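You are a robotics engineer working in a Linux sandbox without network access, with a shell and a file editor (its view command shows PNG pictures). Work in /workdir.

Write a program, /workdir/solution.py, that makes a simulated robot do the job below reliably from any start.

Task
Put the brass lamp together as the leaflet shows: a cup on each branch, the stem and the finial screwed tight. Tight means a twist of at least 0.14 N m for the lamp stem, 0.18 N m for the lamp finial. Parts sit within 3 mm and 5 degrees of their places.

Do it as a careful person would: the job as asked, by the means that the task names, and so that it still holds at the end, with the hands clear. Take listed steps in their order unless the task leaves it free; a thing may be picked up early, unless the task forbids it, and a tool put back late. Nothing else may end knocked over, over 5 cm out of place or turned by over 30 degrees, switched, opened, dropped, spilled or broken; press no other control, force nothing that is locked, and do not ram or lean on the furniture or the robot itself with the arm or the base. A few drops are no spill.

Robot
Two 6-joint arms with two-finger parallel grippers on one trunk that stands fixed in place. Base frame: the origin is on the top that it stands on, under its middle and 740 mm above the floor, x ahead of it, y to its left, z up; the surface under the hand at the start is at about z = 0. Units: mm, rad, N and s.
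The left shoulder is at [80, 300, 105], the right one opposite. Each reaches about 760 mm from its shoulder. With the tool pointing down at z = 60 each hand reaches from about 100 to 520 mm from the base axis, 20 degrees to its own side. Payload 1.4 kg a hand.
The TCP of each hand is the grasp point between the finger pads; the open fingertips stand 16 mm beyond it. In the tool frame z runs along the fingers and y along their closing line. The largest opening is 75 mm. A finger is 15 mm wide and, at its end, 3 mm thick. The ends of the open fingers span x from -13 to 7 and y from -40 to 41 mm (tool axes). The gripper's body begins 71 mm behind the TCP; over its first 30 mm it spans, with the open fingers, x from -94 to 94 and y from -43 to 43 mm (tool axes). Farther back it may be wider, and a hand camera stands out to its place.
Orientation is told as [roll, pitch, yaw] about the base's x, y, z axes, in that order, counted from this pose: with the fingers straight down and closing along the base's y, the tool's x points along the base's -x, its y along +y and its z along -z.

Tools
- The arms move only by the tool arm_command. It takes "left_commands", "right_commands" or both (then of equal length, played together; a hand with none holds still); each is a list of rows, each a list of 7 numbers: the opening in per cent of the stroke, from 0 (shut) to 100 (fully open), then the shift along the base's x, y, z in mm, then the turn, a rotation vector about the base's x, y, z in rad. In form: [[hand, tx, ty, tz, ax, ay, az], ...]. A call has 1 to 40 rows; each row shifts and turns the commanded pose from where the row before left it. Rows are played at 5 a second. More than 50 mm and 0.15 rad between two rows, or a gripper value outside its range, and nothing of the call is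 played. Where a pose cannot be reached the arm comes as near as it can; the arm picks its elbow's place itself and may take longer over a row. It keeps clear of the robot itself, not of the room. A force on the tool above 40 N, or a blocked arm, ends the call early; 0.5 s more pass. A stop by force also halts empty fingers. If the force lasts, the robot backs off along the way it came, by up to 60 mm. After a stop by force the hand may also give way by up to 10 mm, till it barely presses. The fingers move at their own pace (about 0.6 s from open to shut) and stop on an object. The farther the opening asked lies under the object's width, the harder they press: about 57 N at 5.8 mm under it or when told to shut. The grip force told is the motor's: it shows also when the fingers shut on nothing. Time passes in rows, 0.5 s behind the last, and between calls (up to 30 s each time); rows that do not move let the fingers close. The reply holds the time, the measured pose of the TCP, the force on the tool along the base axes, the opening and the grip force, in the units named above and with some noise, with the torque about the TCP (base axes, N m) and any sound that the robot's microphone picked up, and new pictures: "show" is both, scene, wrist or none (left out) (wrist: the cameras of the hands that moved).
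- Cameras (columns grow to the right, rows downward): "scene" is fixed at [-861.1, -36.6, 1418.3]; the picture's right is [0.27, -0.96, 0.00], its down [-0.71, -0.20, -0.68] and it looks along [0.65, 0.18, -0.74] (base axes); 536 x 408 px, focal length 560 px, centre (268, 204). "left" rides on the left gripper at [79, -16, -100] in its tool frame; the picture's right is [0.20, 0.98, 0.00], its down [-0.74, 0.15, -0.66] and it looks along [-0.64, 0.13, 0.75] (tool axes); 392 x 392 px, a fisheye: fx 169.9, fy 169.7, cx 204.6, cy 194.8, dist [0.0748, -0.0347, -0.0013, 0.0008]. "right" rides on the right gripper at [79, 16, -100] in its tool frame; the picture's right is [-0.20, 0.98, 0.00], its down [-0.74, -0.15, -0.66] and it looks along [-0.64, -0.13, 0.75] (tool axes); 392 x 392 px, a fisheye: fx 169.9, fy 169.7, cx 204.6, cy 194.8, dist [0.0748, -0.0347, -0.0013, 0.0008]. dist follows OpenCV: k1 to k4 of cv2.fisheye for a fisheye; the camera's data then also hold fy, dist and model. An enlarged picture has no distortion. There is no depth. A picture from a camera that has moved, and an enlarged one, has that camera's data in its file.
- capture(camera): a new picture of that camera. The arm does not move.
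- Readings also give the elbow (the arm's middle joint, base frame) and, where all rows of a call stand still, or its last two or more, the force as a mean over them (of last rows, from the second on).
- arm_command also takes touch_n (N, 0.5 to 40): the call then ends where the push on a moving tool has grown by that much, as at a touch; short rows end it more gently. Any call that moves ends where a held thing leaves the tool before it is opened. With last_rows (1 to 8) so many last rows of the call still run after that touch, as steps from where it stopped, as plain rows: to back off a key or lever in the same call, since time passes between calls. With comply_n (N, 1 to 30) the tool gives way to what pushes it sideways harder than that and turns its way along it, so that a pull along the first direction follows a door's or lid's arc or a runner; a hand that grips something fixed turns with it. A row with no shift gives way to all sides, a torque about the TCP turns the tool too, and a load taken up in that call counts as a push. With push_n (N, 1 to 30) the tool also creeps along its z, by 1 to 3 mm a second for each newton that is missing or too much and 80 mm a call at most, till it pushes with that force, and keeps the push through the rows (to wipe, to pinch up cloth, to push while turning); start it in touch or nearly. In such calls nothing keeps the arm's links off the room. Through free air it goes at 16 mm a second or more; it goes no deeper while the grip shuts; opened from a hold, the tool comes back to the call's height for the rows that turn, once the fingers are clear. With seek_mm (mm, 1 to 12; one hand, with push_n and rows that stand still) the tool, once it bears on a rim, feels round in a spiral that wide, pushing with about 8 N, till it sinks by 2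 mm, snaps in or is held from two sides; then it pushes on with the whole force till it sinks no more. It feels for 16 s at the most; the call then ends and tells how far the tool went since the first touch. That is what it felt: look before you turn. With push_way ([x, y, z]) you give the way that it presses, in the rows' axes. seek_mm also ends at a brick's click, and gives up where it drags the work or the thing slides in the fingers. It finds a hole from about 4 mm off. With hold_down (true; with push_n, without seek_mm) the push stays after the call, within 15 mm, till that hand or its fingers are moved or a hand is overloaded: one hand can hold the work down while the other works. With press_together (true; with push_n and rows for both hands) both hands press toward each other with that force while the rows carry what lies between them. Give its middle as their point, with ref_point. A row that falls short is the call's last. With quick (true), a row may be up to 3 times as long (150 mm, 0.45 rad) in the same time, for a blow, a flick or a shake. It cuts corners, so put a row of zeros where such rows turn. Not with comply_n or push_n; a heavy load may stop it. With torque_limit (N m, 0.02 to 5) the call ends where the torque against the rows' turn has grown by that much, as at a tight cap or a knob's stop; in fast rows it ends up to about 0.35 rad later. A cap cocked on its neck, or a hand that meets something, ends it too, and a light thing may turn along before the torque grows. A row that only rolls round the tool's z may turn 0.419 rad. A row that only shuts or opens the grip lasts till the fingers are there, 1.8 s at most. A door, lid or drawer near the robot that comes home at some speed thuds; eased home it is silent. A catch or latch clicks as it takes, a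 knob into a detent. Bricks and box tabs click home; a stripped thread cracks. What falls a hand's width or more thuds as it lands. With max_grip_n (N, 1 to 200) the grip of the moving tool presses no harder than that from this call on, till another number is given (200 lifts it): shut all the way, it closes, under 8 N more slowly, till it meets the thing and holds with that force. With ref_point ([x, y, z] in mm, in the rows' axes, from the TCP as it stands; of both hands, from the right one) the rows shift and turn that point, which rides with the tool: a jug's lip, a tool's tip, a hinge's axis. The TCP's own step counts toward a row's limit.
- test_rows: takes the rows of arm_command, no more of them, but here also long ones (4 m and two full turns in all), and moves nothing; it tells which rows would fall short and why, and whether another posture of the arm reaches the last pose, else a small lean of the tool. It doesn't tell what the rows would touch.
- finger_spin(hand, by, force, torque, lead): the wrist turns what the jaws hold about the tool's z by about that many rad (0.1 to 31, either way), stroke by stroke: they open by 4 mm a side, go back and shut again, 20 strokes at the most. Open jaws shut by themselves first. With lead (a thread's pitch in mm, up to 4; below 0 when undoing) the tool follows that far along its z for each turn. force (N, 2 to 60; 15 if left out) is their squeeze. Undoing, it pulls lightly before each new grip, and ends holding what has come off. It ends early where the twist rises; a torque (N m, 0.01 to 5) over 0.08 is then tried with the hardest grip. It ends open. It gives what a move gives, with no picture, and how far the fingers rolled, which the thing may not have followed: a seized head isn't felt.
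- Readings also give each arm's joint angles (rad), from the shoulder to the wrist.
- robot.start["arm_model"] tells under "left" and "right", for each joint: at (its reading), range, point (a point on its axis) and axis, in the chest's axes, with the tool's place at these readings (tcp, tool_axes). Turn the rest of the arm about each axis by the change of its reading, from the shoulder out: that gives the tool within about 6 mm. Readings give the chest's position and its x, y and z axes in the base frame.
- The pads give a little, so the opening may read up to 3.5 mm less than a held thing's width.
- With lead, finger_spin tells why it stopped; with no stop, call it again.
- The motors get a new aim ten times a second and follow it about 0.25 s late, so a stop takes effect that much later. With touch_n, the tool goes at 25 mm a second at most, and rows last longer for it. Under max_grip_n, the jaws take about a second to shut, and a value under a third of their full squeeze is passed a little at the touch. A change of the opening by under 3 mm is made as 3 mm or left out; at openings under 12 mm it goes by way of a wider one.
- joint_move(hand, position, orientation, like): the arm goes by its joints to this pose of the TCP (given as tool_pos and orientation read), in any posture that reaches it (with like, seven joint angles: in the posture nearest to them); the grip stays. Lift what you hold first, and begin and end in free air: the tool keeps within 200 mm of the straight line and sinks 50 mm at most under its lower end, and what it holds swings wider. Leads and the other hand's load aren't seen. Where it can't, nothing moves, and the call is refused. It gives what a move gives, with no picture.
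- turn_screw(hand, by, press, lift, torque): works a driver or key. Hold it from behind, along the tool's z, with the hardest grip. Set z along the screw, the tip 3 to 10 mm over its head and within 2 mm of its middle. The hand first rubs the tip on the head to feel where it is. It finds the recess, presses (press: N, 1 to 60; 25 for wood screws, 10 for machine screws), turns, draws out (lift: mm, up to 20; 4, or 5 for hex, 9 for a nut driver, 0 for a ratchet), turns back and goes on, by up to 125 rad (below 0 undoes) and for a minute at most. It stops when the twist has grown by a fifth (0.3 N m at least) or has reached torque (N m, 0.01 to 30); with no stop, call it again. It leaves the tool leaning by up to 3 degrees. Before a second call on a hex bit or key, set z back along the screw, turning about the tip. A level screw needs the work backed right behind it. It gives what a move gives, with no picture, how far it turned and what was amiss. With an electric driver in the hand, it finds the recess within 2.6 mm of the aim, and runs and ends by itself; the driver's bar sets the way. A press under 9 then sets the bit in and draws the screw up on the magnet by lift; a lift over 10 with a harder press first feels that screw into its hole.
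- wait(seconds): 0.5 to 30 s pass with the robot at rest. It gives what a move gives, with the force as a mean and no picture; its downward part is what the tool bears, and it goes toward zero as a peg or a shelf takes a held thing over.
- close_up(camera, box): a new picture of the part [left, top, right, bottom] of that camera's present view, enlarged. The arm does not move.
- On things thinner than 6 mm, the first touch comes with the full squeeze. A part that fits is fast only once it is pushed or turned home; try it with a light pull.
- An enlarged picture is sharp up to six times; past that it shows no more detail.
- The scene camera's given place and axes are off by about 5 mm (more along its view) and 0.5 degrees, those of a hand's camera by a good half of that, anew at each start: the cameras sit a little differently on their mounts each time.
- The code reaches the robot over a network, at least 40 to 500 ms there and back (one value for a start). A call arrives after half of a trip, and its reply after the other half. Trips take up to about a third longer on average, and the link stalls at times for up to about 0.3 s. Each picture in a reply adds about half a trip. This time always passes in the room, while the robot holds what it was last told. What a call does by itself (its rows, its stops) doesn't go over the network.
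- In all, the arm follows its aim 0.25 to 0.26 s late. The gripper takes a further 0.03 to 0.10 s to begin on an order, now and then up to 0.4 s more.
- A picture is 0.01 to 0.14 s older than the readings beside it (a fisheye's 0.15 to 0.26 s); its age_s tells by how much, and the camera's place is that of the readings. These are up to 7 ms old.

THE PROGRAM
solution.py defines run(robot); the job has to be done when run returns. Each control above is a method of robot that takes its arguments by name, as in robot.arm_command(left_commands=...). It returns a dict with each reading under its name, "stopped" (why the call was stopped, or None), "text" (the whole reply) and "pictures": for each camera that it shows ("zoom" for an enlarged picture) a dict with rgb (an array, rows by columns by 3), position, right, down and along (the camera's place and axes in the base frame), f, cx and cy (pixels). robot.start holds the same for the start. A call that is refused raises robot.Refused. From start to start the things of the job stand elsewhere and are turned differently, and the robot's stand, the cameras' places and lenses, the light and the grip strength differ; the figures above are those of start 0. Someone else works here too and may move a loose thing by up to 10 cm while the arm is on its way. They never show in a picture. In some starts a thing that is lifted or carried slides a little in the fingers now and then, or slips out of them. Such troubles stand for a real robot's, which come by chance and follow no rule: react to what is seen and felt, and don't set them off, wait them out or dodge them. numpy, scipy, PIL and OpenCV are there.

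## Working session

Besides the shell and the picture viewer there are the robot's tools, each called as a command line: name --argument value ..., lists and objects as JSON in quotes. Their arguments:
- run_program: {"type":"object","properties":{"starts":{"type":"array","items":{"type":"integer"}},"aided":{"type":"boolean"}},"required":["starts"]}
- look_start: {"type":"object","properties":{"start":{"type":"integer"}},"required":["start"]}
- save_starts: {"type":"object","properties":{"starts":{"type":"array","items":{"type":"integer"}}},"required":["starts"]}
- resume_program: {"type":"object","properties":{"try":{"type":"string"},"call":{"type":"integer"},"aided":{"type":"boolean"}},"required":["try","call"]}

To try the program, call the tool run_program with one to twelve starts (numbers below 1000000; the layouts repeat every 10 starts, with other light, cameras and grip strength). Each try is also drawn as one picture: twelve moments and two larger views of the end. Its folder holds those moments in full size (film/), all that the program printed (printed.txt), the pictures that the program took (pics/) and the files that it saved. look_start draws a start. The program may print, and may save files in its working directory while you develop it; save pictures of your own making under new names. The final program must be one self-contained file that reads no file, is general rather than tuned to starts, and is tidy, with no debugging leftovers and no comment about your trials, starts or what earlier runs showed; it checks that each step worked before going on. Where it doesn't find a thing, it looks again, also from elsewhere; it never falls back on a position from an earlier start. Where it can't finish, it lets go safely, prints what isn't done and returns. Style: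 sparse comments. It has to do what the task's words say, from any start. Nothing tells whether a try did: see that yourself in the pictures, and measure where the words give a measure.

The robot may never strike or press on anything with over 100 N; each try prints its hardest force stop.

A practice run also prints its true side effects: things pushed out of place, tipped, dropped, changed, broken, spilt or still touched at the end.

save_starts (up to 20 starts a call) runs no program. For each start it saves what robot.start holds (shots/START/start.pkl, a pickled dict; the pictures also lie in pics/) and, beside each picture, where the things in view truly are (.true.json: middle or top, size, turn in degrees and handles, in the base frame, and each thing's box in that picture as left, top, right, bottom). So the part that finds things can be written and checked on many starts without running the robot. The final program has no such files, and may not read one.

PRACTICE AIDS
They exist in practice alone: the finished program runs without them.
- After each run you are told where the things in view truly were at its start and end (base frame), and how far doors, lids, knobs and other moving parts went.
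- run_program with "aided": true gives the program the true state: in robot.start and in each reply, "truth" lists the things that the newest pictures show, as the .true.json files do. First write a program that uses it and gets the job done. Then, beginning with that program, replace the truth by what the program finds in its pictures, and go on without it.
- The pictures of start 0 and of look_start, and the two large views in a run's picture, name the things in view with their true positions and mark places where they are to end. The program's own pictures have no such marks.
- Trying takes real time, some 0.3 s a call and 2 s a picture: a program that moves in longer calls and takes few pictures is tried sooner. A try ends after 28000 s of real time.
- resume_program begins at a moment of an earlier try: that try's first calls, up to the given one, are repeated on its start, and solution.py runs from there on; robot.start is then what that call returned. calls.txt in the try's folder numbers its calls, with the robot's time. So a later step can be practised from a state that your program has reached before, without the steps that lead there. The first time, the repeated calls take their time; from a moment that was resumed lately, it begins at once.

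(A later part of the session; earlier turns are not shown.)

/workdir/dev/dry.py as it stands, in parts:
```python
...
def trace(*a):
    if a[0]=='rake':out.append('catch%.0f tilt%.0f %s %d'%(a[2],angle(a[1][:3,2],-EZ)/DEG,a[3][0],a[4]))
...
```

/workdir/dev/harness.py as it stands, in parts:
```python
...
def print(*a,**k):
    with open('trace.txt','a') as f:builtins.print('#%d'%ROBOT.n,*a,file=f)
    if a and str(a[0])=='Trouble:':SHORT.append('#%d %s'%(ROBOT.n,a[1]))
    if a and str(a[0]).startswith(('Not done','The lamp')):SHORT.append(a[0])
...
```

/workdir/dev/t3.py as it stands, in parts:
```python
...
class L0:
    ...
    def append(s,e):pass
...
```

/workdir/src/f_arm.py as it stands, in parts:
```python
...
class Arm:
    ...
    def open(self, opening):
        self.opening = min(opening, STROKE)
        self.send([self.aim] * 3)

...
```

```bash
cd /workdir/src; cat k_plan.py m_main.py
```

```text
# ---------------------------------------------------------------- what to do with a part

def finished_lamp(world):
    """Points on the parts that are not yet on the lamp, at their places."""
    return [apply(T, SURFACE[kind][::3]) for kind, T in lamp_poses(world.foot.T)]


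def room_at(world, thing, places):
    """How much free table a thing would have round it at these places."""
    taken = [apply(t.T, SURFACE[t.kind][::7]) for t in world.things if t is not thing] + world.props + finished_lamp(world)
    taken += [MAST[:, :3]] + [apply(arm.told_base, PLINTH[:, :3]) + d * EX for arm in world.arms.values() for d in (-40, 0, 40)]
    return np.minimum(cKDTree(np.vstack(taken)[:, :2]).query(places[:, :2])[0], world.margin(places) - 30) - thing.shape.radius


def remoteness(arm, places):
    """How far places lie outside the ring in which an arm works best."""
    return np.maximum(np.abs(norm(places[:, :2] - arm.base.T[:2, 3]) - 330) - 50, 0)


def spots(world, thing, arms):
    """Free places on the table that suit these arms, the best first."""
    grid = np.stack(np.meshgrid(np.arange(60, 640, 20.), np.arange(-600, 600, 20.), [0.]), -1).reshape(-1, 3)
    room = room_at(world, thing, grid)
    score = np.minimum(room, 70) - .25 * sum(remoteness(arm, grid) for arm in arms)
    chosen = []
    for k in np.argsort(-score):
        if room[k] > 15 and all(norm(grid[k] - p) > 70 for p in chosen) and len(chosen) < 6:
            chosen.append(grid[k])
    return chosen


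def lying_at(kind, spot, ways):
    """Poses of a part at rest on a spot."""
    for rest in RESTS[kind][:ways]:
        for a in range(0, 360, 30) if kind == 'branch' or abs(rest[2, 2]) < .9 else [0]:
            yield pose(rz(a * DEG), spot) @ rest


def tipping_at(kind, spot):
    """Poses over a spot from which an upturned part falls onto its side or upright."""
    for drop in (0, 15, 30):
        for tilt in dict(cup=(100, 110), dish=(45, 70)).get(kind, ()):
            for a in range(0, 360, 30):
                yield shift(*spot + drop * EZ) @ grounded(kind, rz(a * DEG) @ ry(tilt * DEG))


def dropping_at(arm, spot):
    """Poses over a spot, as low as can be, in which a hand may let go of what it holds."""
    hand = hand_balls(arm.width + PLAY, arm.mount[:3, 3])
    for pitch in np.arange(0, 70, 15) * DEG:
        for roll in np.arange(-90, 91, 30) * DEG:
            tool = pose(rz(heading(spot - arm.base.T[:3, 3])) @ ry(-pitch) @ rz(roll) @ DOWN)
            T, balls = tool @ arm.held.local, moved(tool, hand)
            lowest = min(apply(T, arm.held.shape.hull)[:, 2].min(), (balls[:, 2] - balls[:, 3]).min() - 4)
            yield shift(*spot[:2] - apply(T, arm.held.shape.middle)[:2], -lowest) @ T


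class Options:
    """The carries that are open to a thing, from where it is now."""

    def __init__(self, world, thing):
        self.world, self.thing, self.grasps = world, thing, GRASPS[thing.kind]
        self.holder = thing.parent if thing.parent in world.arms.values() else None
        self.spaces = {arm: Space(world, arm, [thing, world.other(arm)]) for arm in world.arms.values()}
        if self.holder:
            self.here = {self.holder: InHand(self.holder)}
        else:
            self.here = {arm: Stop(space, self.grasps, thing.T, thing.lift, True) for arm, space in self.spaces.items()}
            self.here = {arm: stop for arm, stop in self.here.items() if stop.feasible()}

    def toll(self, arm):
        return 0 if arm.calibrated else 7

    def to(self, T, rise, least=-20.):
        """The best carry to the pose T."""
        legs = [Leg(stop, Stop(self.spaces[arm], stop.grasps, T, rise), least + self.toll(arm)) for arm, stop in self.here.items()]
        return max(filter(None, legs), key=lambda leg: leg.score - self.toll(leg.arm), default=None)

    def by_table(self, seats, least):
        """The best carry to a spot from which the thing can go on to a seat later."""
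        world, kind, best = self.world, self.thing.kind, None
        later = {arm: Space(world, arm, [self.thing, world.other(arm)], finished_lamp(world)[:5 if kind == 'branch' else None])
                 for arm in self.spaces}
        for arm in sorted(self.spaces, key=lambda a: norm(a.base.T[:3, 3] - world.foot.middle)):
            ends = [Stop(self.spaces[arm], self.grasps, seat.T, seat.depth + 16) for seat in seats]
            for giver in sorted(self.here, key=lambda a: a is not arm):
                for spot in spots(world, self.thing, {arm, giver}):
                    for T in lying_at(kind, spot, 2 if kind in ('stem', 'finial') else 1):
                        start = Stop(later[arm], self.grasps, T, 25)
                        onward = max(Leg(start, end, least + self.toll(arm)).score for end in ends) - self.toll(arm)
                        leg = self.to(T, 16, least - 8) if onward > least + .1 else None
                        if leg:
                            best, least = leg, min(onward, leg.score + 8 - self.toll(leg.arm))
                    if best and least > 12:
                        return best
        return best

    def nearer(self):
        """Any carry that leaves the thing in a handier place, as upright as can be."""
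        world, thing = self.world, self.thing
        fitter = min(world.arms.values(), key=lambda a: norm(a.base.T[:3, 3] - world.focus))
        places = [spot for arm in self.here for arms in ({arm, fitter}, {arm}) for spot in spots(world, thing, arms)[:2]]
        poses = [T for spot in np.unique(places, axis=0) for T in lying_at(thing.kind, spot, 3)]
        if thing.T[2, 2] < -.7 or self.holder:
            poses += [T for spot in places[-2:] for T in tipping_at(thing.kind, spot)]
        rank = [-round(T[2, 2], 1) + .03 * apply(T, thing.shape.hull)[:, 2].min() + .01 * world.rng.random() for T in poses]
        poses = [poses[k] for k in np.argsort(rank)]
        if self.holder:
            drops = [T for spot in places[-2:] for T in dropping_at(self.holder, spot)]
            poses += sorted(drops, key=lambda T: apply(T, thing.shape.hull)[:, 2].min() - 5 * T[2, 2])
        return next(filter(None, (self.to(T, 16) for T in poses)), None)


def carry(world, thing, leg, seat=None):
    """Takes a thing to its seat or, without one, to the table."""
    arm, near = leg.arm, leg.second.tools[leg.g, leg.j]
    trace('carry', arm.side, thing.kind, thing.middle.round(), 'to', leg.second.T[:3, 3].round(), bool(seat), round(leg.score, 1), leg.first.grasps.width[leg.g])
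    if prepare(world, arm):
        return
    make_room(world, arm, thing.middle, near[:3, 3])
    if not arm.held:
        pick(world, leg, thing)
    if seat:
        insert(world, arm, seat, near)
    else:
        put_down(world, arm, leg.second.T, near)


def rake_stroke(world, arm, thing, pull):
    """The tool's poses for the stroke of the shut fingers that best takes a thing along this way, or None."""
    space, points = Space(world, arm, [thing, world.other(arm)]), apply(thing.T, SURFACE[thing.kind])
    centre, space.shy = points.mean(0) * [1, 1, 0], -8
    line = pose(rz(heading(-pull)), centre)
    points = apply(inv(line), points)
    points = points[np.abs(points[:, 1]) < 16]
    hand = hand_balls(0, arm.mount[:3, 3]) - [5, 0, 16, 0]
    fingers, places, strokes = hand[hand[:, 2] > -40], np.arange(points[:, 0].min(), points[:, 0].max() + 28, 3), []
    ahead = heading(centre - arm.base.T[:3, 3]) - heading(-pull)
    leans = [(0, tilt) for tilt in range(36, 84, 3)] + [(yaw, tilt) for yaw in (-60, -30, 0, 30, 60) for tilt in (-52, -40, -20, 0, 25, 50)]
    for R in [rz(ahead + yaw * DEG) @ ry(-tilt * DEG) @ rz(roll * DEG) @ DOWN for yaw, tilt in leans for roll in range(-105, 106, 15)]:
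        tools = line @ np.array([pose(R, x * EX + 15 * EZ - R @ [5, 0, 16]) for x in places])
        if leeway(arm.joints(tools[::6], 0)).max() < -.3:
            continue
        balls, whole = moved(pose(R), fingers), moved(pose(R), hand)
        k, n = np.nonzero(np.abs(balls[:, 1:2] - points[:, 1]) < balls[:, 3:] + .8)
        room = (balls[k, 3] + .8) ** 2 - (balls[k, 1] - points[n, 1]) ** 2 - (balls[k, 0] - points[n, 0] + places[:, None]) ** 2
        resting_on = np.where(room > 0, np.sqrt(np.abs(room)) + points[n, 2] - balls[k, 2], 0).max(1, initial=0)
        height = np.maximum(resting_on - 3, 4 - (whole[:, 2] - whole[:, 3]).min())
        catch = np.maximum.accumulate(resting_on) - height
        tools[:, 2, 3] += height - 15
        ok = (catch > 3.5) & (leeway(arm.joints(tools, 0)) > -.1)
        strokes += zip((np.minimum(catch, 14) - .05 * places - 2 * np.maximum(resting_on - height, 0) / 3)[ok], tools[ok])
    strokes.sort(key=lambda stroke: -stroke[0])
    tools = np.array([T for _, T in strokes]).reshape(-1, 4, 4)
    ways = np.array([raised(tools, 28)] + [shift(*d * pull) @ tools for d in (0, 25, 50, 75)])
    q = arm.joints(ways, 2)
    usable = np.flatnonzero(leeway(q).min(0) > .02)
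    for some in np.array_split(usable[::1 + len(usable) // 2000], 40):
        for step in (1, 0, 2, 3, 4):
            some = some[space.clearance(q[step, some], 0, far=6) > 4] if len(some) else some
        if len(some):
            trace('rake', tools[some[0]], strokes[some[0]][0], arm.side, round(heading(pull) / DEG))
            return ways[:, some[0]]


def plan_rake(world, thing):
    """The arm and the stroke that take a thing toward the handiest place."""
    arms = sorted(world.arms.values(), key=lambda a: norm(a.base.T[:3, 3] - thing.middle))
    pulls = SPINS[::3, :3, 0] @ rz(heading(arms[0].base.T[:3, 3] - thing.middle)).T
    ends = thing.middle + 60 * pulls
    scores = .3 * np.minimum(room_at(world, thing, ends), 50) + .3 * np.minimum(norm(ends - world.foot.T[:3, 3]), 200) - remoteness(arms[0], ends)
    scores -= sum(25 * (pulls @ pull > .95) for place, pull in world.raked if norm(place - thing.middle) < 10)
    fixed = Space(world, arms[0], [t for t in world.things if t.kind in JOINTS and not t.seat] + arms)
    free = [fixed.gap(moved(shift(*d * pulls[k] + 3 * EZ) @ thing.T, CARGO[thing.kind])) for k in range(len(pulls)) for d in (30, 45, 60)]
    free = (np.reshape(free, (len(pulls), -1)).min(1) > 3) & (world.margin(ends) > 40)
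    for pull in pulls[free][np.argsort(-scores[free])[:8]]:
        for arm in arms:
            way = rake_stroke(world, arm, thing, pull)
            if way is not None:
                return arm, way, pull
    thing.moves += 1
    raise Trouble(f'the {thing.kind} is out of reach')


def rake(world, thing):
    """Sweeps a thing out of a place where it cannot be pinched."""
    (arm, way, pull), before = plan_rake(world, thing), thing.T
    if prepare(world, arm):
        return
    world.raked.append((thing.middle, pull))
    make_room(world, arm, thing.middle)
    arm.opening = 0
    travel(world, arm, arm.joints(way[0], 2))
    if sight(world, arm, thing):
        if thing.moved_from(before) > 4:
            return world.raked.pop()
        way = shift(*thing.middle - apply(before, thing.shape.middle)) @ way
        arm.glide(way[1], mm=3, trust=0, rest=2)
        arm.glide(*way[2:], mm=3, trust=0, rest=3)
        arm.glide(raised(way[-1], 45), rest=3)
    world.forget(thing)
    search(world, [thing.kind])
# ---------------------------------------------------------------- the job

TIGHT = dict(stem=.14, finial=.18)
PITCH = 1.25
# kind: its host, its poses on the host, the depth of the fit, the height where a thread bites
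JOINTS = dict(
    branch=('foot', [pose(rz(k * 72 * DEG)) @ shift(30, 0, 87) for k in range(5)], 20, 0),
    cup=('branch', [shift(76.3, 0, 37.1)], 12.1, 0),
    stem=('foot', [shift(z=109)], 10, 3.4),
    dish=('stem', [shift(z=75.7)], 63.1, 0),
    spacer=('stem', [shift(z=85.7)], 53.1, 0),
    bowl=('stem', [shift(z=107.7)], 31.1, 0),
    finial=('stem', [shift(z=129.8)], 9, 6.8),
)


def lamp_poses(foot):
    poses = [('foot', foot)]
    for kind, (host, places, _, _) in JOINTS.items():
        poses += [(kind, T @ place) for name, T in list(poses) if name == host for place in places]
    return poses[1:]


def seats_of(world, kind):
    host, places, depth, bite = JOINTS[kind]
    hosts = [t for t in world.things if t.kind == host and (t.seat or t is world.foot)]
    return [t.seats.setdefault((kind, k), Seat(kind, t, place, depth, bite)) for t in hosts for k, place in enumerate(places)]


def loose(world, kind):
    return [t for t in world.things if t.kind == kind and not t.seat]


def advance(world, kind, seats):
    """Makes the next carry toward filling these empty seats."""
    things = world.held or loose(world, kind)
    options = [Options(world, thing) for thing in things]
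    if things[0].kind != kind or world.held and world.setbacks > 1:
        return relocate(world, options[0])
    legs = [[o.to(seat.T, seat.depth + 16) for seat in seats] for o in options]
    scores = np.array([[leg.score - o.toll(leg.arm) if leg else -30 for leg in row] for o, row in zip(options, legs)])
    pairs = zip(*linear_sum_assignment(np.clip(scores, 0, 20) + .01 * scores, maximize=True))
    # a part that lies on its side needs the most room at its seat
    i, j = max(pairs, key=lambda p: scores[p] + 20 * (scores[p] >= 16 and things[p[0]].T[2, 2] < .9))
    trace('scores', scores.round().tolist())
    if scores[i, j] < 16 - 10 * things[i].moves:
        i = max(range(len(things)), key=lambda k: bool(options[k].here) + .001 * scores[k].max() - .1 * things[k].moves)
        j = np.argmax(scores[i])
        detour = options[i].by_table(seats, max(scores[i, j] + 4, -10))
        if detour:
            return carry(world, things[i], detour)
    if legs[i][j]:
        return carry(world, things[i], legs[i][j], seats[j])
    relocate(world, options[i])


def relocate(world, options):
    if leg := options.here and options.nearer():
        carry(world, options.thing, leg)
    elif options.holder:
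        raise Trouble(f'no place for the {options.thing.kind}')
    else:
        rake(world, options.thing)


def hemmed_in(world):
    """The loose things that no hand could take once the lamp has grown."""
    lamp = finished_lamp(world)
    for thing in [t for kind in JOINTS for t in loose(world, kind)]:
        others = [t for t in world.things if t.kind in JOINTS and not t.seat] + list(world.arms.values())
        stops = (Stop(Space(world, arm, others, lamp[:5 if thing.kind == 'branch' else None]), GRASPS[thing.kind], thing.T, 25, True)
                 for arm in world.arms.values())
        thing.handy = thing.handy or thing.moves > 0 or any(stop.feasible(-3) for stop in stops)
    found = [t for kind in JOINTS for t in loose(world, kind) if not t.handy]
    return sorted(found, key=lambda t: norm(t.middle[:2] - world.foot.middle[:2]))


def clear_round_foot(world):
    """Moves one thing that the lamp would hem in; tells whether there was one."""
    for thing in world.held or hemmed_in(world):
        options = Options(world, thing)
        seats = [Seat(thing.kind, world.table, T, JOINTS[kind][2]) for kind, T in lamp_poses(world.foot.T) if kind == thing.kind]
        leg = options.by_table(seats[:2], -10)
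        if leg:
            carry(world, thing, leg)
        else:
            relocate(world, options)
        return True
    return False


def tighten(world, seat):
    thing = seat.part
    choices = [(stroke_grasp(world, arm, thing), arm) for arm in world.arms.values()]
    (score, *grasp), arm = max(choices, key=lambda c: c[0][0] + 7 * c[1].calibrated)
    if score == -np.inf:
        raise Trouble(f'no hand can turn the {thing.kind}')
    if not prepare(world, arm):
        screw(world, arm, thing, *grasp)
        seat.done = True


def regain(world, kind, seats):
    """Looks for a missing part, on the table and on these empty seats."""
    near = [seat for seat in seats if world.last_seen is not None and norm(seat.T[:2, 3] - world.last_seen[:2]) < 50]
    found = any(found_on(world, seat) for seat in near) or search(world, [kind]) or any(found_on(world, seat) for seat in seats)
    world.last_seen = None
    if not found:
        world.setbacks += 3
        raise Trouble(f'a {kind} is not to be found')


def next_step(world):
    """Does the next thing that the lamp lacks; tells whether there was one."""
    for kind in JOINTS:
        seats = seats_of(world, kind)
        empty = [seat for seat in seats if not seat.part]
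        if len(loose(world, kind)) < len(empty) and (world.last_seen is not None or not loose(world, kind)):
            regain(world, kind, empty)
            return True
        if empty:
            advance(world, kind, empty)
            return True
        if kind in TIGHT and not seats[0].done:
            tighten(world, seats[0])
            return True
    return False


def recover(world):
    """Takes stock after a step has failed, and opens hands that hold nothing."""
    reply = world.robot.wait(seconds=1.5)
    world.shaken |= bool(world.held)
    for arm in world.arms.values():
        arm.note(reply)
        if arm.held and not arm.still_holds():
            world.forget(arm.held)
            world.attempt = None
            arm.hold(None)
        if not arm.held and (arm.opening == 0 or abs(arm.width - arm.opening) > 4):
            arm.open(arm.width + PLAY)
        if arm.held:
            way = np.array([raised(arm.T, height) for height in range(0, 96, 6)])
            q = arm.joints(way)
            way, q = way[leeway(q) > 0], q[leeway(q) > 0]
            if len(q) and (k := np.argmax(Space(world, arm).clearance(q, arm.width, cargo_of(arm.held, arm.held.local)) > 9)):
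                arm.glide(*way[:k + 1], mm=4, rest=1)
    if world.attempt is not None:
        world.failed = world.failed[-7:] + [world.attempt]


def keep_at(world, step, most):
    """Repeats a step until it has nothing left to do, or fails time after time."""
    world.setbacks = 0
    for _ in range(most):
        world.attempt = None
        try:
            review(world)
            if not (world.foot or search(world, ['foot'])):
                return
            if world.shaken and not world.held:
                audit(world)
            if not step(world):
                return
            world.setbacks = 0
        except (Trouble, world.robot.Refused) as trouble:
            print('Trouble:', trouble)
            recover(world)
            world.setbacks += 1
            if world.setbacks == 6 and not world.held:
                for arm in world.arms.values():
                    arm.distrust()
            if world.setbacks > 9:
                return


def get_ready(world):
    """Calibrates the arm that is nearer to the foot; tells whether that was due."""
    return prepare(world, min(world.arms.values(), key=lambda a: norm(a.base.T[:3, 3] - world.foot.middle)))


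def withdraw(world):
    """Sets down what is still held and folds both arms away."""
    for arm in world.arms.values():
        for _ in range(3):
            try:
                if arm.held:
                    relocate(world, Options(world, arm.held))
            except Trouble:
                recover(world)
        if arm.held:
            space, cargo = Space(world, arm), cargo_of(arm.held, arm.held.local)
            way = np.array([raised(arm.T, -d) for d in np.arange(0, arm.T[2, 3], 4)])
            arm.glide(*way[:max(1, np.argmin(np.r_[space.clearance(arm.joints(way), arm.width, cargo) > 2, False]))], mm=4)
            world.forget(arm.held)
            let_go(arm)
        park(world, arm)


def lacking(world):
    notes = []
    for kind in JOINTS:
        seats = seats_of(world, kind)
        count = sum(bool(seat.part) for seat in seats)
        if count < COUNTS[kind]:
            notes.append(f'{COUNTS[kind] - count} x {kind} not fitted')
        elif kind in TIGHT and not seats[0].done:
            notes.append(f'{kind} not tight')
    return notes


def assemble(world):
    """Builds the lamp, looks it over with the arms folded away, and mends what is amiss."""
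    for most in (110, 30, 20):
        keep_at(world, next_step, most)
        withdraw(world)
        keep_at(world, audit, 3)
        world.failed = []
        if not (world.foot and lacking(world)):
            break
    withdraw(world)


def run(robot):
    world = World(robot)
    survey(world)
    keep_at(world, get_ready, 4)
    if world.foot:
        search(world, [*JOINTS, 'rack'])
        keep_at(world, clear_round_foot, 20)
        assemble(world)
    notes = lacking(world)
    print('Not done: ' + ', '.join(notes) + '.' if notes else 'The lamp is assembled.')
```

```bash
cd /workdir; cat dev/sol_full.py; cat dev/harness.py
```

```text
import sys;sys.path.insert(0,'/workdir/dev')
import harness as H
from harness import *
run=guarded(H.full)
import os
os.environ['OMP_NUM_THREADS']='1';os.environ['OPENBLAS_NUM_THREADS']='1'
exec(open('/workdir/dev/lib.py').read())
import traceback,builtins,sys
cv2.setNumThreads(1)
NAMES.update(rack='branch holder',can='furniture polish can');KINDS={v:k for k,v in NAMES.items()}
class JLog:
    n=0
    def __len__(s):return s.n
    def append(s,e):
        e['rgb']=cv2.imencode('.jpg',e['rgb'],[cv2.IMWRITE_JPEG_QUALITY,95])[1];e['call']=ROBOT.n;e['truth']=ROBOT.truth
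        with open('log.pkl','ab') as f:pickle.dump(e,f)
        s.n+=1
LOG=JLog();VERB[0]=1
def print(*a,**k):
    with open('trace.txt','a') as f:builtins.print('#%d'%ROBOT.n,*a,file=f)
    if a and str(a[0])=='Trouble:':SHORT.append('#%d %s'%(ROBOT.n,a[1]))
    if a and str(a[0]).startswith(('Not done','The lamp')):SHORT.append(a[0])
SHORT=[]
class Proxy:
    def __init__(s):s.r=None;s.n=0;s.truth=None;s.t=0
    def __reduce__(s):return 'ROBOT'
    def __getattr__(s,k):
        v=getattr(s.r,k)
        if k in('start','Refused'):return v
        def f(**kw):
            r=v(**kw);s.n+=1;s.t=r.get('time',s.t)
            if r.get('truth') is not None:s.truth=r['truth']
            if r.get('stopped'):print('   stopped:',r['stopped'])
            t=r.get('text','')
            for l in t.split('\n'):
                if 'sound' in l or 'hear' in l:print('   ',l)
            return r
        return f
ROBOT=Proxy()
def compare(w,truth,big=0):
    out=[];left=list(w.things)
    for t in truth:
        if t['name'] not in KINDS:continue
        k=KINDS[t['name']];c=np.array(t['centre'])
        near=sorted((x for x in left if x.kind==k),key=lambda x:norm(x.middle-c))
        if not near or norm(near[0].middle-c)>45:out.append('MISS %s%s'%(k,c.round()));continue
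        left.remove(near[0]);d=near[0].middle-c
        if norm(d)>=big:out.append('%s %s t%.2f%s'%(k,d.round(),near[0].trust,'p'*near[0].propped))
    return out+['EXTRA %s%s t%.2f'%(x.kind,x.middle.round(),x.trust) for x in left]
def guarded(body):
    def run(robot):
        r=wrap_robot(robot);t0=time.time()
        try:body(r)
        except Exception:
            print(traceback.format_exc());SHORT.append(traceback.format_exc()[-500:])
        builtins.print('calls %d time %.0f real %.0f cpu %.0f'%(ROBOT.n,ROBOT.t,time.time()-t0,time.process_time()),*SHORT[-12:],sep='; ')
    return run
_next,_clear,_run=next_step,clear_round_foot,run
WORLD=[None]
def snap(w):
    WORLD[0]=w
    pickle.dump(w,open('ck%d.pkl'%ROBOT.n,'wb'));print('--- checkpoint',ROBOT.n,'t=%.0f'%ROBOT.t,'cpu=%.0f'%time.process_time())
    if ROBOT.truth:
        first=not getattr(w,'shown',0);w.shown=1
        out=[x for x in compare(w,ROBOT.truth,0 if first else 5) if first or not x.startswith(('EXTRA','MISS can'))]
        if out:print('truth:',*out,sep='; ')
def next_step(w):snap(w);return _next(w)
def clear_round_foot(w):snap(w);return _clear(w)
def full(robot):_run(robot)
def resumed(folder,n,clear=False):
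    def body(robot):
        ROBOT.n=n;w=pickle.load(open('/workdir/runs/%s/ck%d.pkl'%(folder,n),'rb'))
        if clear:keep_at(w,clear_round_foot,20)
        assemble(w)
        SHORT.append(str(lacking(w)))
    return guarded(body)
_trace=trace
PROBE=[0,27,.42]
def trace(what,*a):
    if what=='twist' and ROBOT.truth:
        r=ROBOT.r.capture(camera='scene');ROBOT.n+=1
        return _trace(what,*a,*['%s %s'%(t['name'][-4:],t.get('yaw')) for t in r.get('truth',[]) if KINDS.get(t['name']) in('foot','stem','finial')])
    if what!='tight':return _trace(what,*a)
    if not PROBE[0]:return
    v=a[0];w,arm,thing,turned,seat,start=[v[k] for k in('world','arm','thing','turned','seat','start')]
    def turns():
        r=ROBOT.capture(camera='scene');return ' '.join('%s %s'%(t['name'][-4:],t.get('yaw')) for t in r.get('truth',[]) if KINDS.get(t['name']) in('foot','stem','finial','bowl','spacer','dish'))
    for rep in range(PROBE[0]):
        settle(arm,turned(0),.6,2);arm.shut(v['width']);print('probe',thing.kind,turns())
        for k in range(0,PROBE[1],4):
            st=arm.glide(turned(k*DEG),trust=0,rest=4)
            print('probe',k,round(-heading((inv(seat.T)@arm.T@inv(start))[:3,0])/DEG,1),arm.torque,arm.force,st,turns())
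            if abs(arm.torque[2])>PROBE[2]:break
        arm.glide(arm.T,trust=0,rest=2);arm.open(v['opening']);print('probe open',turns())
        arm.glide(*[turned(a) for a in np.linspace(k*DEG,0,8)],mm=12,rad=.14,rest=1)
```

```bash
cd /workdir/runs; grep -A6 "carry .* finial .* 58" 0{28,29,3?,4?}_*/trace.txt 2>/dev/null | grep -v "look\|study" | cut -c1-200 | head -60; echo; for d in 039* 040* 041*; do echo $d $(grep " twist .*finial" $d/trace.txt | wc -l) $(grep " twist .*stem" $d/trace.txt | wc -l); done
```

```text
028_start41/trace.txt:#963 carry left finial [682. 531.  12.] to [340. 511.  14.] False 9.8 58.0
028_start41/trace.txt-#966  [438] left sees finial q0.59 n144 s2.2  [-1.   0.7  2. ] [-0.2 -0.3 -0.1]
028_start41/trace.txt-#968  [439] left sees finial q0.01 n145 s0.6 BAD [0.4 0.1 0. ] [-0.  0.  0.]
028_start41/trace.txt-#969  [440] left sees finial q0.03 n144 s0.9 BAD [-0.5 -0.2  0.1] [-0.  -0.  -0.1]
028_start41/trace.txt-#970  [441] left sees finial q0.11 n144 s2.8 BAD [-5.4 -5.4  8.4] [-2.6  0.1 -0.8]
028_start41/trace.txt-#971  [442] scene sees finial q0.00 n0 s0.0 BAD [0. 0. 0.] [0. 0. 0.]
028_start41/trace.txt-#971 Trouble: the finial is not where it was
--
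028_start42/trace.txt:#1229 carry left finial [692. 274.  12.] to [371. 460.  14.] False 12.3 58.0
028_start42/trace.txt-#1232  [571] left sees finial q0.58 n146 s1.2  [-0.2 -0.1  0.7] [0.3 0.1 0. ]
028_start42/trace.txt-#1234  [572] left sees finial q0.58 n148 s1.1  [0.  0.2 0.1] [0.2 0.1 0. ]
028_start42/trace.txt-#1236  [573] left sees finial q0.54 n150 s1.1  [0.1 0.3 0.1] [0.2 0.1 0. ]
028_start42/trace.txt-#1238  [574] left sees finial q0.59 n148 s2.3  [ 0.3  0.9 -0.4] [ 0.   0.2 -0. ]
028_start42/trace.txt-#1242 gripped 58.0 57.4 57.3
028_start42/trace.txt-#1244  [575] left sees finial q0.64 n146 s0.5  [-0.1  0.3  0.4] [ 0.2 -0.4 -0. ]
--
028_start45/trace.txt:#1495 carry left finial [737. 339.  12.] to [171. -40.  14.] False 9.8 58.0
028_start45/trace.txt-#1498  [718] left sees finial q0.60 n145 s2.0  [-0.8  0.4 -1.6] [-0.1  0.  -0.1]
028_start45/trace.txt-#1500  [719] left sees finial q0.61 n144 s1.1  [ 0.5  0.2 -0.1] [-0.1  0.1  0.1]
028_start45/trace.txt-#1502  [720] left sees finial q0.58 n142 s1.2  [ 0.2 -0.1 -0.1] [-0.1  0.2  0. ]
028_start45/trace.txt-#1504  [721] left sees finial q0.60 n143 s2.0  [ 0.2 -0.6  0.3] [0.  0.2 0. ]
028_start45/trace.txt-#1506 gripped 58.0 57.5 53.7
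028_start45/trace.txt-#1508  [722] left sees finial q0.63 n141 s3.6  [3.1 3.6 0.2] [ 0.6 -0.1 -0.3]
--
036_start62/trace.txt:#792 carry left finial [723. 282.  12.] to [311. 540.  14.] False 10.4 58.0
036_start62/trace.txt-#795  [373] left sees finial q0.70 n154 s2.1  [-0.3  0.3 -0.2] [0.2 0.5 0. ]
036_start62/trace.txt-#797  [374] left sees finial q0.70 n157 s5.0  [-0.2  0.3  1.9] [0.2 0.3 0. ]
036_start62/trace.txt-#797  [375] left sees finial q0.70 n157 s0.7  [-0.3  0.3  2. ] [0.1 0.4 0. ]
036_start62/trace.txt-#799  [376] left sees finial q0.68 n156 s2.8  [-0.1  0.1  0.9] [ 0.   0.1 -0. ]
036_start62/trace.txt-#801  [377] left sees finial q0.65 n156 s1.2  [0.3 0.5 0.1] [-0.  0. -0.]
036_start62/trace.txt-#805 gripped 58.0 57.4 57.2
--
036_start65/trace.txt:#929 carry left finial [735. 343.  12.] to [294. 455.  14.] False 8.5 58.0
036_start65/trace.txt-#932  [417] left sees finial q0.71 n153 s1.3  [ 0.3  0.1 -0.3] [-0.   0.3  0. ]
036_start65/trace.txt-#934  [418] left sees finial q0.69 n152 s7.4  [ 0.3 -0.3 -3.1] [0.3 0.2 0. ]
036_start65/trace.txt-#934  [419] left sees finial q0.69 n152 s0.8  [ 0.3 -0.1 -3.2] [0.4 0.4 0. ]
036_start65/trace.txt-#936  [420] left sees finial q0.68 n152 s0.8  [ 0.1 -0.3 -0.3] [-0.  0.  0.]
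036_start65/trace.txt-#938  [421] left sees finial q0.66 n152 s1.6  [ 0.7 -0.2  0.4] [-0.1 -0.   0. ]
036_start65/trace.txt-#942 gripped 58.0 57.5 53.8
--
038_start102/trace.txt:#760 carry left finial [723. 284.  12.] to [169. -40.  14.] False 10.7 58.0
038_start102/trace.txt-#763  [373] left sees finial q0.71 n157 s2.6  [-0.3  0.1 -1.9] [0.1 0.5 0.1]
038_start102/trace.txt-#765  [374] left sees finial q0.72 n158 s2.2  [-0.   0.7 -0.7] [-0.   0.3  0. ]
038_start102/trace.txt-#767  [375] left sees finial q0.71 n159 s1.8  [0.3 0.2 0.3] [ 0.   0.2 -0. ]
038_start102/trace.txt-#769  [376] left sees finial q0.69 n157 s2.9  [-0.5  0.3 -0.8] [-0.2  0.1  0.1]
038_start102/trace.txt-#771 gripped 58.0 57.4 57.8
038_start102/trace.txt-#773  [377] left sees finial q0.74 n149 s1.5  [-1.9 -0.2  0.1] [-0.4  0.3  0.1]
--
038_start105/trace.txt:#102 carry left finial [730. 326.  12.] to [240. 451.  14.] False 4.3 58.0
038_start105/trace.txt-#105  [59] left sees finial q0.69 n152 s1.2  [0.5 0.2 0.2] [-0.   0.3  0.1]
038_start105/trace.txt-#107  [60] left sees finial q0.67 n153 s3.1  [ 0.8  0.1 -1.1] [0.1 0.2 0.1]
038_start105/trace.txt-#109  [61] left sees finial q0.63 n152 s4.8  [ 0.  -0.5 -1.6] [ 0.   0.1 -0. ]
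038_start105/trace.txt-#109  [62] left sees finial q0.64 n151 s0.7  [ 0.1 -1.  -1.6] [-0.4 -0.  -0. ]
038_start105/trace.txt-#111  [63] left sees finial q0.66 n149 s1.4  [0.4 0.  0.4] [0.1 0.1 0. ]
038_start105/trace.txt-#114 gripped 58.0 57.5 53.8
--
038_start115/trace.txt:#728 carry left finial [716. 334.  12.] to [171.  40.  14.] False 10.6 58.0
038_start115/trace.txt-#731  [353] left sees finial q0.72 n152 s1.6  [-0.2  0.2 -0.1] [-0.1  0.4 -0. ]
038_start115/trace.txt-#733  [354] left sees finial q0.69 n153 s7.2  [ 0.3 -0.6 -3. ] [0.2 0.2 0. ]
038_start115/trace.txt-#733  [355] left sees finial q0.69 n152 s0.8  [ 0.2 -0.4 -3.1] [0.4 0.4 0. ]

039_start103 13 17
039_start106 9 15
039_start110 9 13
039_start111 13 18
039_start112 11 14
039_start118 20 24
040_start114 11 15
040_start116 9 13
040_start119 25 30
040_start122 14 18
040_start125 12 18
040_start127 17 21
041_start117 14 21
041_start120 24 31
041_start121 10 14
041_start123 16 19
041_start124 0 0
041_start128 17 22
041_start132 11 17
041_start135 14 19
```

```bash
cd /workdir/runs; grep -E " (twist|stroke) " 041_start120/trace.txt | cut -c1-170 | tail -50
```

```text
#680 twist 59 0.44 [-1.18 -2.77  2.12] stem foot -49.0 stem 143.0 nial -32.0
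#881 stroke 90 None [ 0.08 -0.05  0.02] 25.3 [0.08 7.23 0.  ]
#888 stroke 90 None [-0.04 -0.18  0.04] 25.1 [0.1  7.09 0.  ]
#896 stroke 90 None [-0.07  0.07 -0.08] 25.5 [0.16 6.88 0.  ]
#904 stroke 90 None [-0.04 -0.06  0.04] 24.9 [0.15 6.59 0.  ]
#912 stroke 89 None [ 0.14 -0.14  0.01] 25.3 [0.14 6.4  0.  ]
#920 stroke 89 None [-0.05 -0.03 -0.01] 24.9 [0.15 6.09 0.  ]
#927 stroke 90 None [-0.02  0.01  0.05] 25.5 [0.14 5.83 0.  ]
#934 stroke 90 None [ 0.09 -0.08  0.03] 24.9 [0.14 5.47 0.  ]
#942 stroke 89 None [ 0.03 -0.03 -0.01] 25.5 [0.15 5.2  0.  ]
#949 stroke 89 None [ 0.1  -0.02  0.09] 24.9 [0.16 4.88 0.  ]
#957 stroke 89 None [ 0.15 -0.1   0.04] 25.3 [0.17 4.58 0.  ]
#964 stroke 90 None [ 0.07 -0.02  0.04] 24.9 [0.15 4.24 0.  ]
#972 stroke 90 None [-0.06 -0.13  0.02] 25.5 [0.11 3.92 0.  ]
#979 stroke 90 None [0.02 0.03 0.01] 24.8 [0.1  3.55 0.  ]
#987 stroke 90 None [ 0.08 -0.03  0.04] 25.5 [0.09 3.29 0.  ]
#995 stroke 90 None [-0.1  -0.02  0.08] 24.8 [0.08 2.94 0.  ]
#1003 stroke 90 None [-0.1  -0.03  0.03] 25.5 [0.12 2.61 0.  ]
#1011 stroke 90 None [0.12 0.19 0.1 ] 24.9 [0.11 2.33 0.  ]
#1019 stroke 90 None [0.11 0.04 0.01] 25.5 [0.07 2.08 0.  ]
#1026 stroke 90 None [-0.06  0.01  0.03] 24.9 [0.09 1.73 0.  ]
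#1033 stroke 90 None [ 0.08 -0.02  0.03] 25.5 [0.09 1.39 0.  ]
#1041 stroke 90 None [-0.07 -0.05 -0.01] 24.9 [0.06 1.11 0.  ]
#1048 stroke 90 None [ 0.09 -0.02  0.02] 25.5 [0.06 0.77 0.  ]
#1056 stroke 90 None [ 0.02 -0.01  0.04] 24.8 [0.06 0.44 0.  ]
#1064 stroke 16 stopped in row 4 (left hand): the torque grew by the amount asked; the commanded pose is now the measured one [-0.17 -0.02 -0.1 ] 25.5 [0.06 0.12 0.  ]
#1066 twist 20 0.09 [-0.88 -1.74 -0.01] finial foot -49.0 stem 143.0 nial -57.0
#1068 twist 23 0.12 [-1.75 -2.23  2.68] finial foot -49.0 stem 143.0 nial -57.0
#1070 twist 27 0.08 [-3.38 -1.04  3.21] finial foot -49.0 stem 143.0 nial -58.0
#1072 twist 30 0.0 [ 0.73 -1.8   1.08] finial foot -49.0 stem 143.0 nial -58.0
#1074 twist 34 0.1 [ 0.04 -1.22  0.23] finial foot -49.0 stem 143.0 nial -58.0
#1076 twist 37 0.07 [ 0.58 -2.99  1.68] finial foot -49.0 stem 143.0 nial -62.0
#1078 twist 41 0.07 [ 0.91 -3.48  1.22] finial foot -49.0 stem 143.0 nial -64.0
#1080 twist 44 0.23 [-0.2  -2.8   0.18] finial foot -49.0 stem 142.0 nial -67.0
#1082 twist 48 0.11 [ 0.45 -3.24  0.83] finial foot -49.0 stem 142.0 nial -70.0
#1084 twist 51 0.21 [ 1.03 -4.78  0.01] finial foot -49.0 stem 142.0 nial -73.0
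#1086 twist 55 0.28 [-0.17 -4.85  0.04] finial foot -49.0 stem 142.0 nial -76.0
#1088 twist 58 0.24 [-1.07 -3.91 -0.16] finial foot -49.0 stem 142.0 nial -77.0
#1090 twist 62 0.21 [ 1.12 -6.    0.22] finial foot -49.0 stem 142.0 nial -79.0
#1092 twist 65 0.22 [ 1.3  -7.18 -0.05] finial foot -50.0 stem 141.0 nial -80.0
#1094 twist 69 0.21 [ 0.35 -7.64 -0.28] finial foot -51.0 stem 141.0 nial -81.0
#1096 twist 72 0.24 [ 0.31 -7.66 -0.02] finial foot -52.0 stem 140.0 nial -84.0
#1098 twist 76 0.16 [ 0.02 -7.18 -0.34] finial foot -52.0 stem 139.0 nial -86.0
#1100 twist 79 0.23 [-1.08 -7.88 -0.04] finial foot -54.0 stem 138.0 nial -88.0
#1102 twist 83 0.24 [-2.   -7.98 -0.4 ] finial foot -54.0 stem 137.0 nial -89.0
#1104 twist 86 0.14 [-1.52 -8.81  0.1 ] finial foot -55.0 stem 137.0 nial -90.0
#1113 twist 4 0.19 [ 0.14 -3.5   0.07] finial foot -55.0 stem 137.0 nial -90.0
#1115 twist 7 0.23 [ 0.15 -3.21 -0.07] finial foot -55.0 stem 137.0 nial -90.0
#1117 twist 10 0.1 [-0.7  -2.02  0.89] finial foot -55.0 stem 137.0 nial -90.0
#1119 twist 14 0.17 [-1.31 -1.67  2.43] finial foot -55.0 stem 137.0 nial -91.0
```

```bash
cd /workdir/runs; python - <<'EOF'
import glob,re,numpy as np
for kind in('stem','finial'):
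  print(kind)
  for d in sorted(glob.glob('039*')+glob.glob('040*')+glob.glob('041*')):
    rows=[]
    for l in open(d+'/trace.txt'):
        m=re.match(r'#\d+ twist (\S+) (\S+) \[(.*?)\] (\w+) foot (\S+) stem (\S+)(?: nial (\S+))?',l)
        if m and m[4]==kind:rows.append((float(m[1]),float(m[2]),np.array(m[3].split(),float),float(m[5]),float(m[6]),float(m[7] or 0)))
    if not rows:continue
    tw=[r[1] for r in rows];rel=[(r[4] if kind=='stem' else r[5])-r[3] for r in rows]
    rel=(np.array(rel)-rel[-1]+180)%360-180
    print(d[4:],'foot',rows[-1][3]-rows[0][3],'F %.0f'%max(np.hypot(*r[2][:2]) for r in rows),' '.join('%d:%.2f'%(a,b) for a,b in list(zip(rel,tw))[-9:]))
EOF
```

```text
stem
start103 foot 0.0 F 5 5:0.18 2:0.07 0:0.39 0:0.45
start106 foot 0.0 F 5 6:0.18 3:0.15 0:0.27 0:0.09 0:0.31 0:0.41
start110 foot 0.0 F 5 6:0.19 3:0.20 0:0.58 0:0.65
start111 foot 0.0 F 4 7:0.22 4:0.19 0:0.22 0:0.56 0:0.45
start112 foot 0.0 F 6 2:0.24 0:0.35 0:0.49
start118 foot 0.0 F 4 3:0.20 0:0.20 0:0.44 0:0.59
start114 foot 0.0 F 5 5:0.23 2:0.18 0:0.37 0:0.54
start116 foot 0.0 F 5 6:0.24 3:0.15 0:0.44 0:0.49
start119 foot 0.0 F 5 7:0.20 4:0.22 1:0.26 0:0.49 0:0.54
start122 foot 0.0 F 6 3:0.18 0:0.22 0:0.54 0:0.50
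start125 foot 0.0 F 5 7:0.11 7:0.07 6:0.20 3:0.25 0:0.25 0:0.64
start127 foot 0.0 F 5 3:0.14 0:0.19 0:0.64 0:0.75
start117 foot 0.0 F 4 6:0.13 3:0.11 1:0.29 1:0.25 1:0.06 1:0.10 0:0.43
start120 foot 0.0 F 3 6:0.16 6:0.13 6:0.11 4:0.14 1:0.27 0:0.40 0:0.44
start121 foot 0.0 F 4 6:0.17 2:0.18 0:0.35 0:0.41
start123 foot 0.0 F 7 3:0.21 0:0.48 0:0.71
start128 foot 0.0 F 5 7:0.21 3:0.16 0:0.19 0:0.56 0:0.66
start132 foot 0.0 F 4 5:0.16 2:0.19 0:0.24 0:0.05 0:0.30 0:0.57
start135 foot 0.0 F 6 6:0.22 3:0.18 0:0.30 0:0.46 0:0.59
finial
start103 foot 0.0 F 5 17:0.14 15:0.09 12:0.18 9:0.19 6:0.21 4:0.23 2:0.35 1:0.32 0:0.38
start106 foot 0.0 F 8 21:0.06 18:0.12 15:0.10 12:0.15 9:0.17 6:0.24 4:0.40 3:0.29 0:0.34
start110 foot -1.0 F 6 21:0.10 18:0.12 15:0.11 11:0.20 8:0.24 5:0.24 2:0.28 0:0.36 0:0.29
start111 foot 0.0 F 6 13:0.14 10:0.16 8:0.19 5:0.21 3:0.24 2:0.30 1:0.26 1:0.32 0:0.29
start112 foot -4.0 F 8 11:0.15 8:0.15 6:0.20 4:0.26 3:0.29 2:0.26 1:0.32 1:0.26 0:0.24
start118 foot 0.0 F 5 6:0.16 5:0.14 5:0.24 5:0.14 5:0.08 5:0.18 4:0.26 1:0.34 0:0.30
start114 foot 0.0 F 6 20:0.08 16:-0.04 13:0.11 10:0.18 7:0.19 5:0.27 2:0.28 1:0.25 0:0.37
start116 foot 0.0 F 5 22:0.12 19:0.14 16:0.12 14:0.12 11:0.16 7:0.20 5:0.27 2:0.27 0:0.30
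start119 foot -1.0 F 7 1:0.22 1:0.20 0:0.16 0:0.14 0:0.16 0:-0.02 0:0.02 0:0.22 0:0.26
start122 foot 0.0 F 5 12:0.14 11:0.14 11:0.13 11:0.15 9:0.24 6:0.22 4:0.31 2:0.28 0:0.32
start125 foot 0.0 F 7 14:0.13 12:0.15 9:0.22 7:0.23 4:0.24 2:0.26 2:0.25 1:0.30 0:0.44
start127 foot 0.0 F 6 6:0.16 6:0.18 5:0.18 5:0.14 5:0.20 5:0.25 3:0.30 1:0.30 0:0.30
start117 foot 0.0 F 4 8:0.18 8:0.16 7:0.16 7:0.12 7:0.14 6:0.20 3:0.26 1:0.32 0:0.28
start120 foot -6.0 F 9 4:0.24 2:0.16 2:0.23 1:0.24 1:0.14 1:0.19 1:0.23 1:0.10 0:0.17
start121 foot 0.0 F 6 19:0.05 16:0.11 13:0.20 10:0.16 8:0.28 5:0.18 2:0.25 1:0.29 0:0.35
start123 foot 0.0 F 5 3:0.19 2:0.40 2:0.18 2:0.16 2:0.08 2:0.00 2:0.23 1:0.33 0:0.31
start128 foot 0.0 F 5 5:0.17 5:0.20 5:0.09 5:0.10 5:0.21 4:0.22 2:0.25 0:0.26 0:0.26
start132 foot 0.0 F 6 18:0.13 15:0.17 12:0.17 9:0.22 6:0.24 4:0.25 1:0.36 0:0.39 0:0.31
start135 foot 0.0 F 7 14:0.04 14:0.11 11:0.18 8:0.23 6:0.21 3:0.24 1:0.34 1:0.53 0:0.31
```

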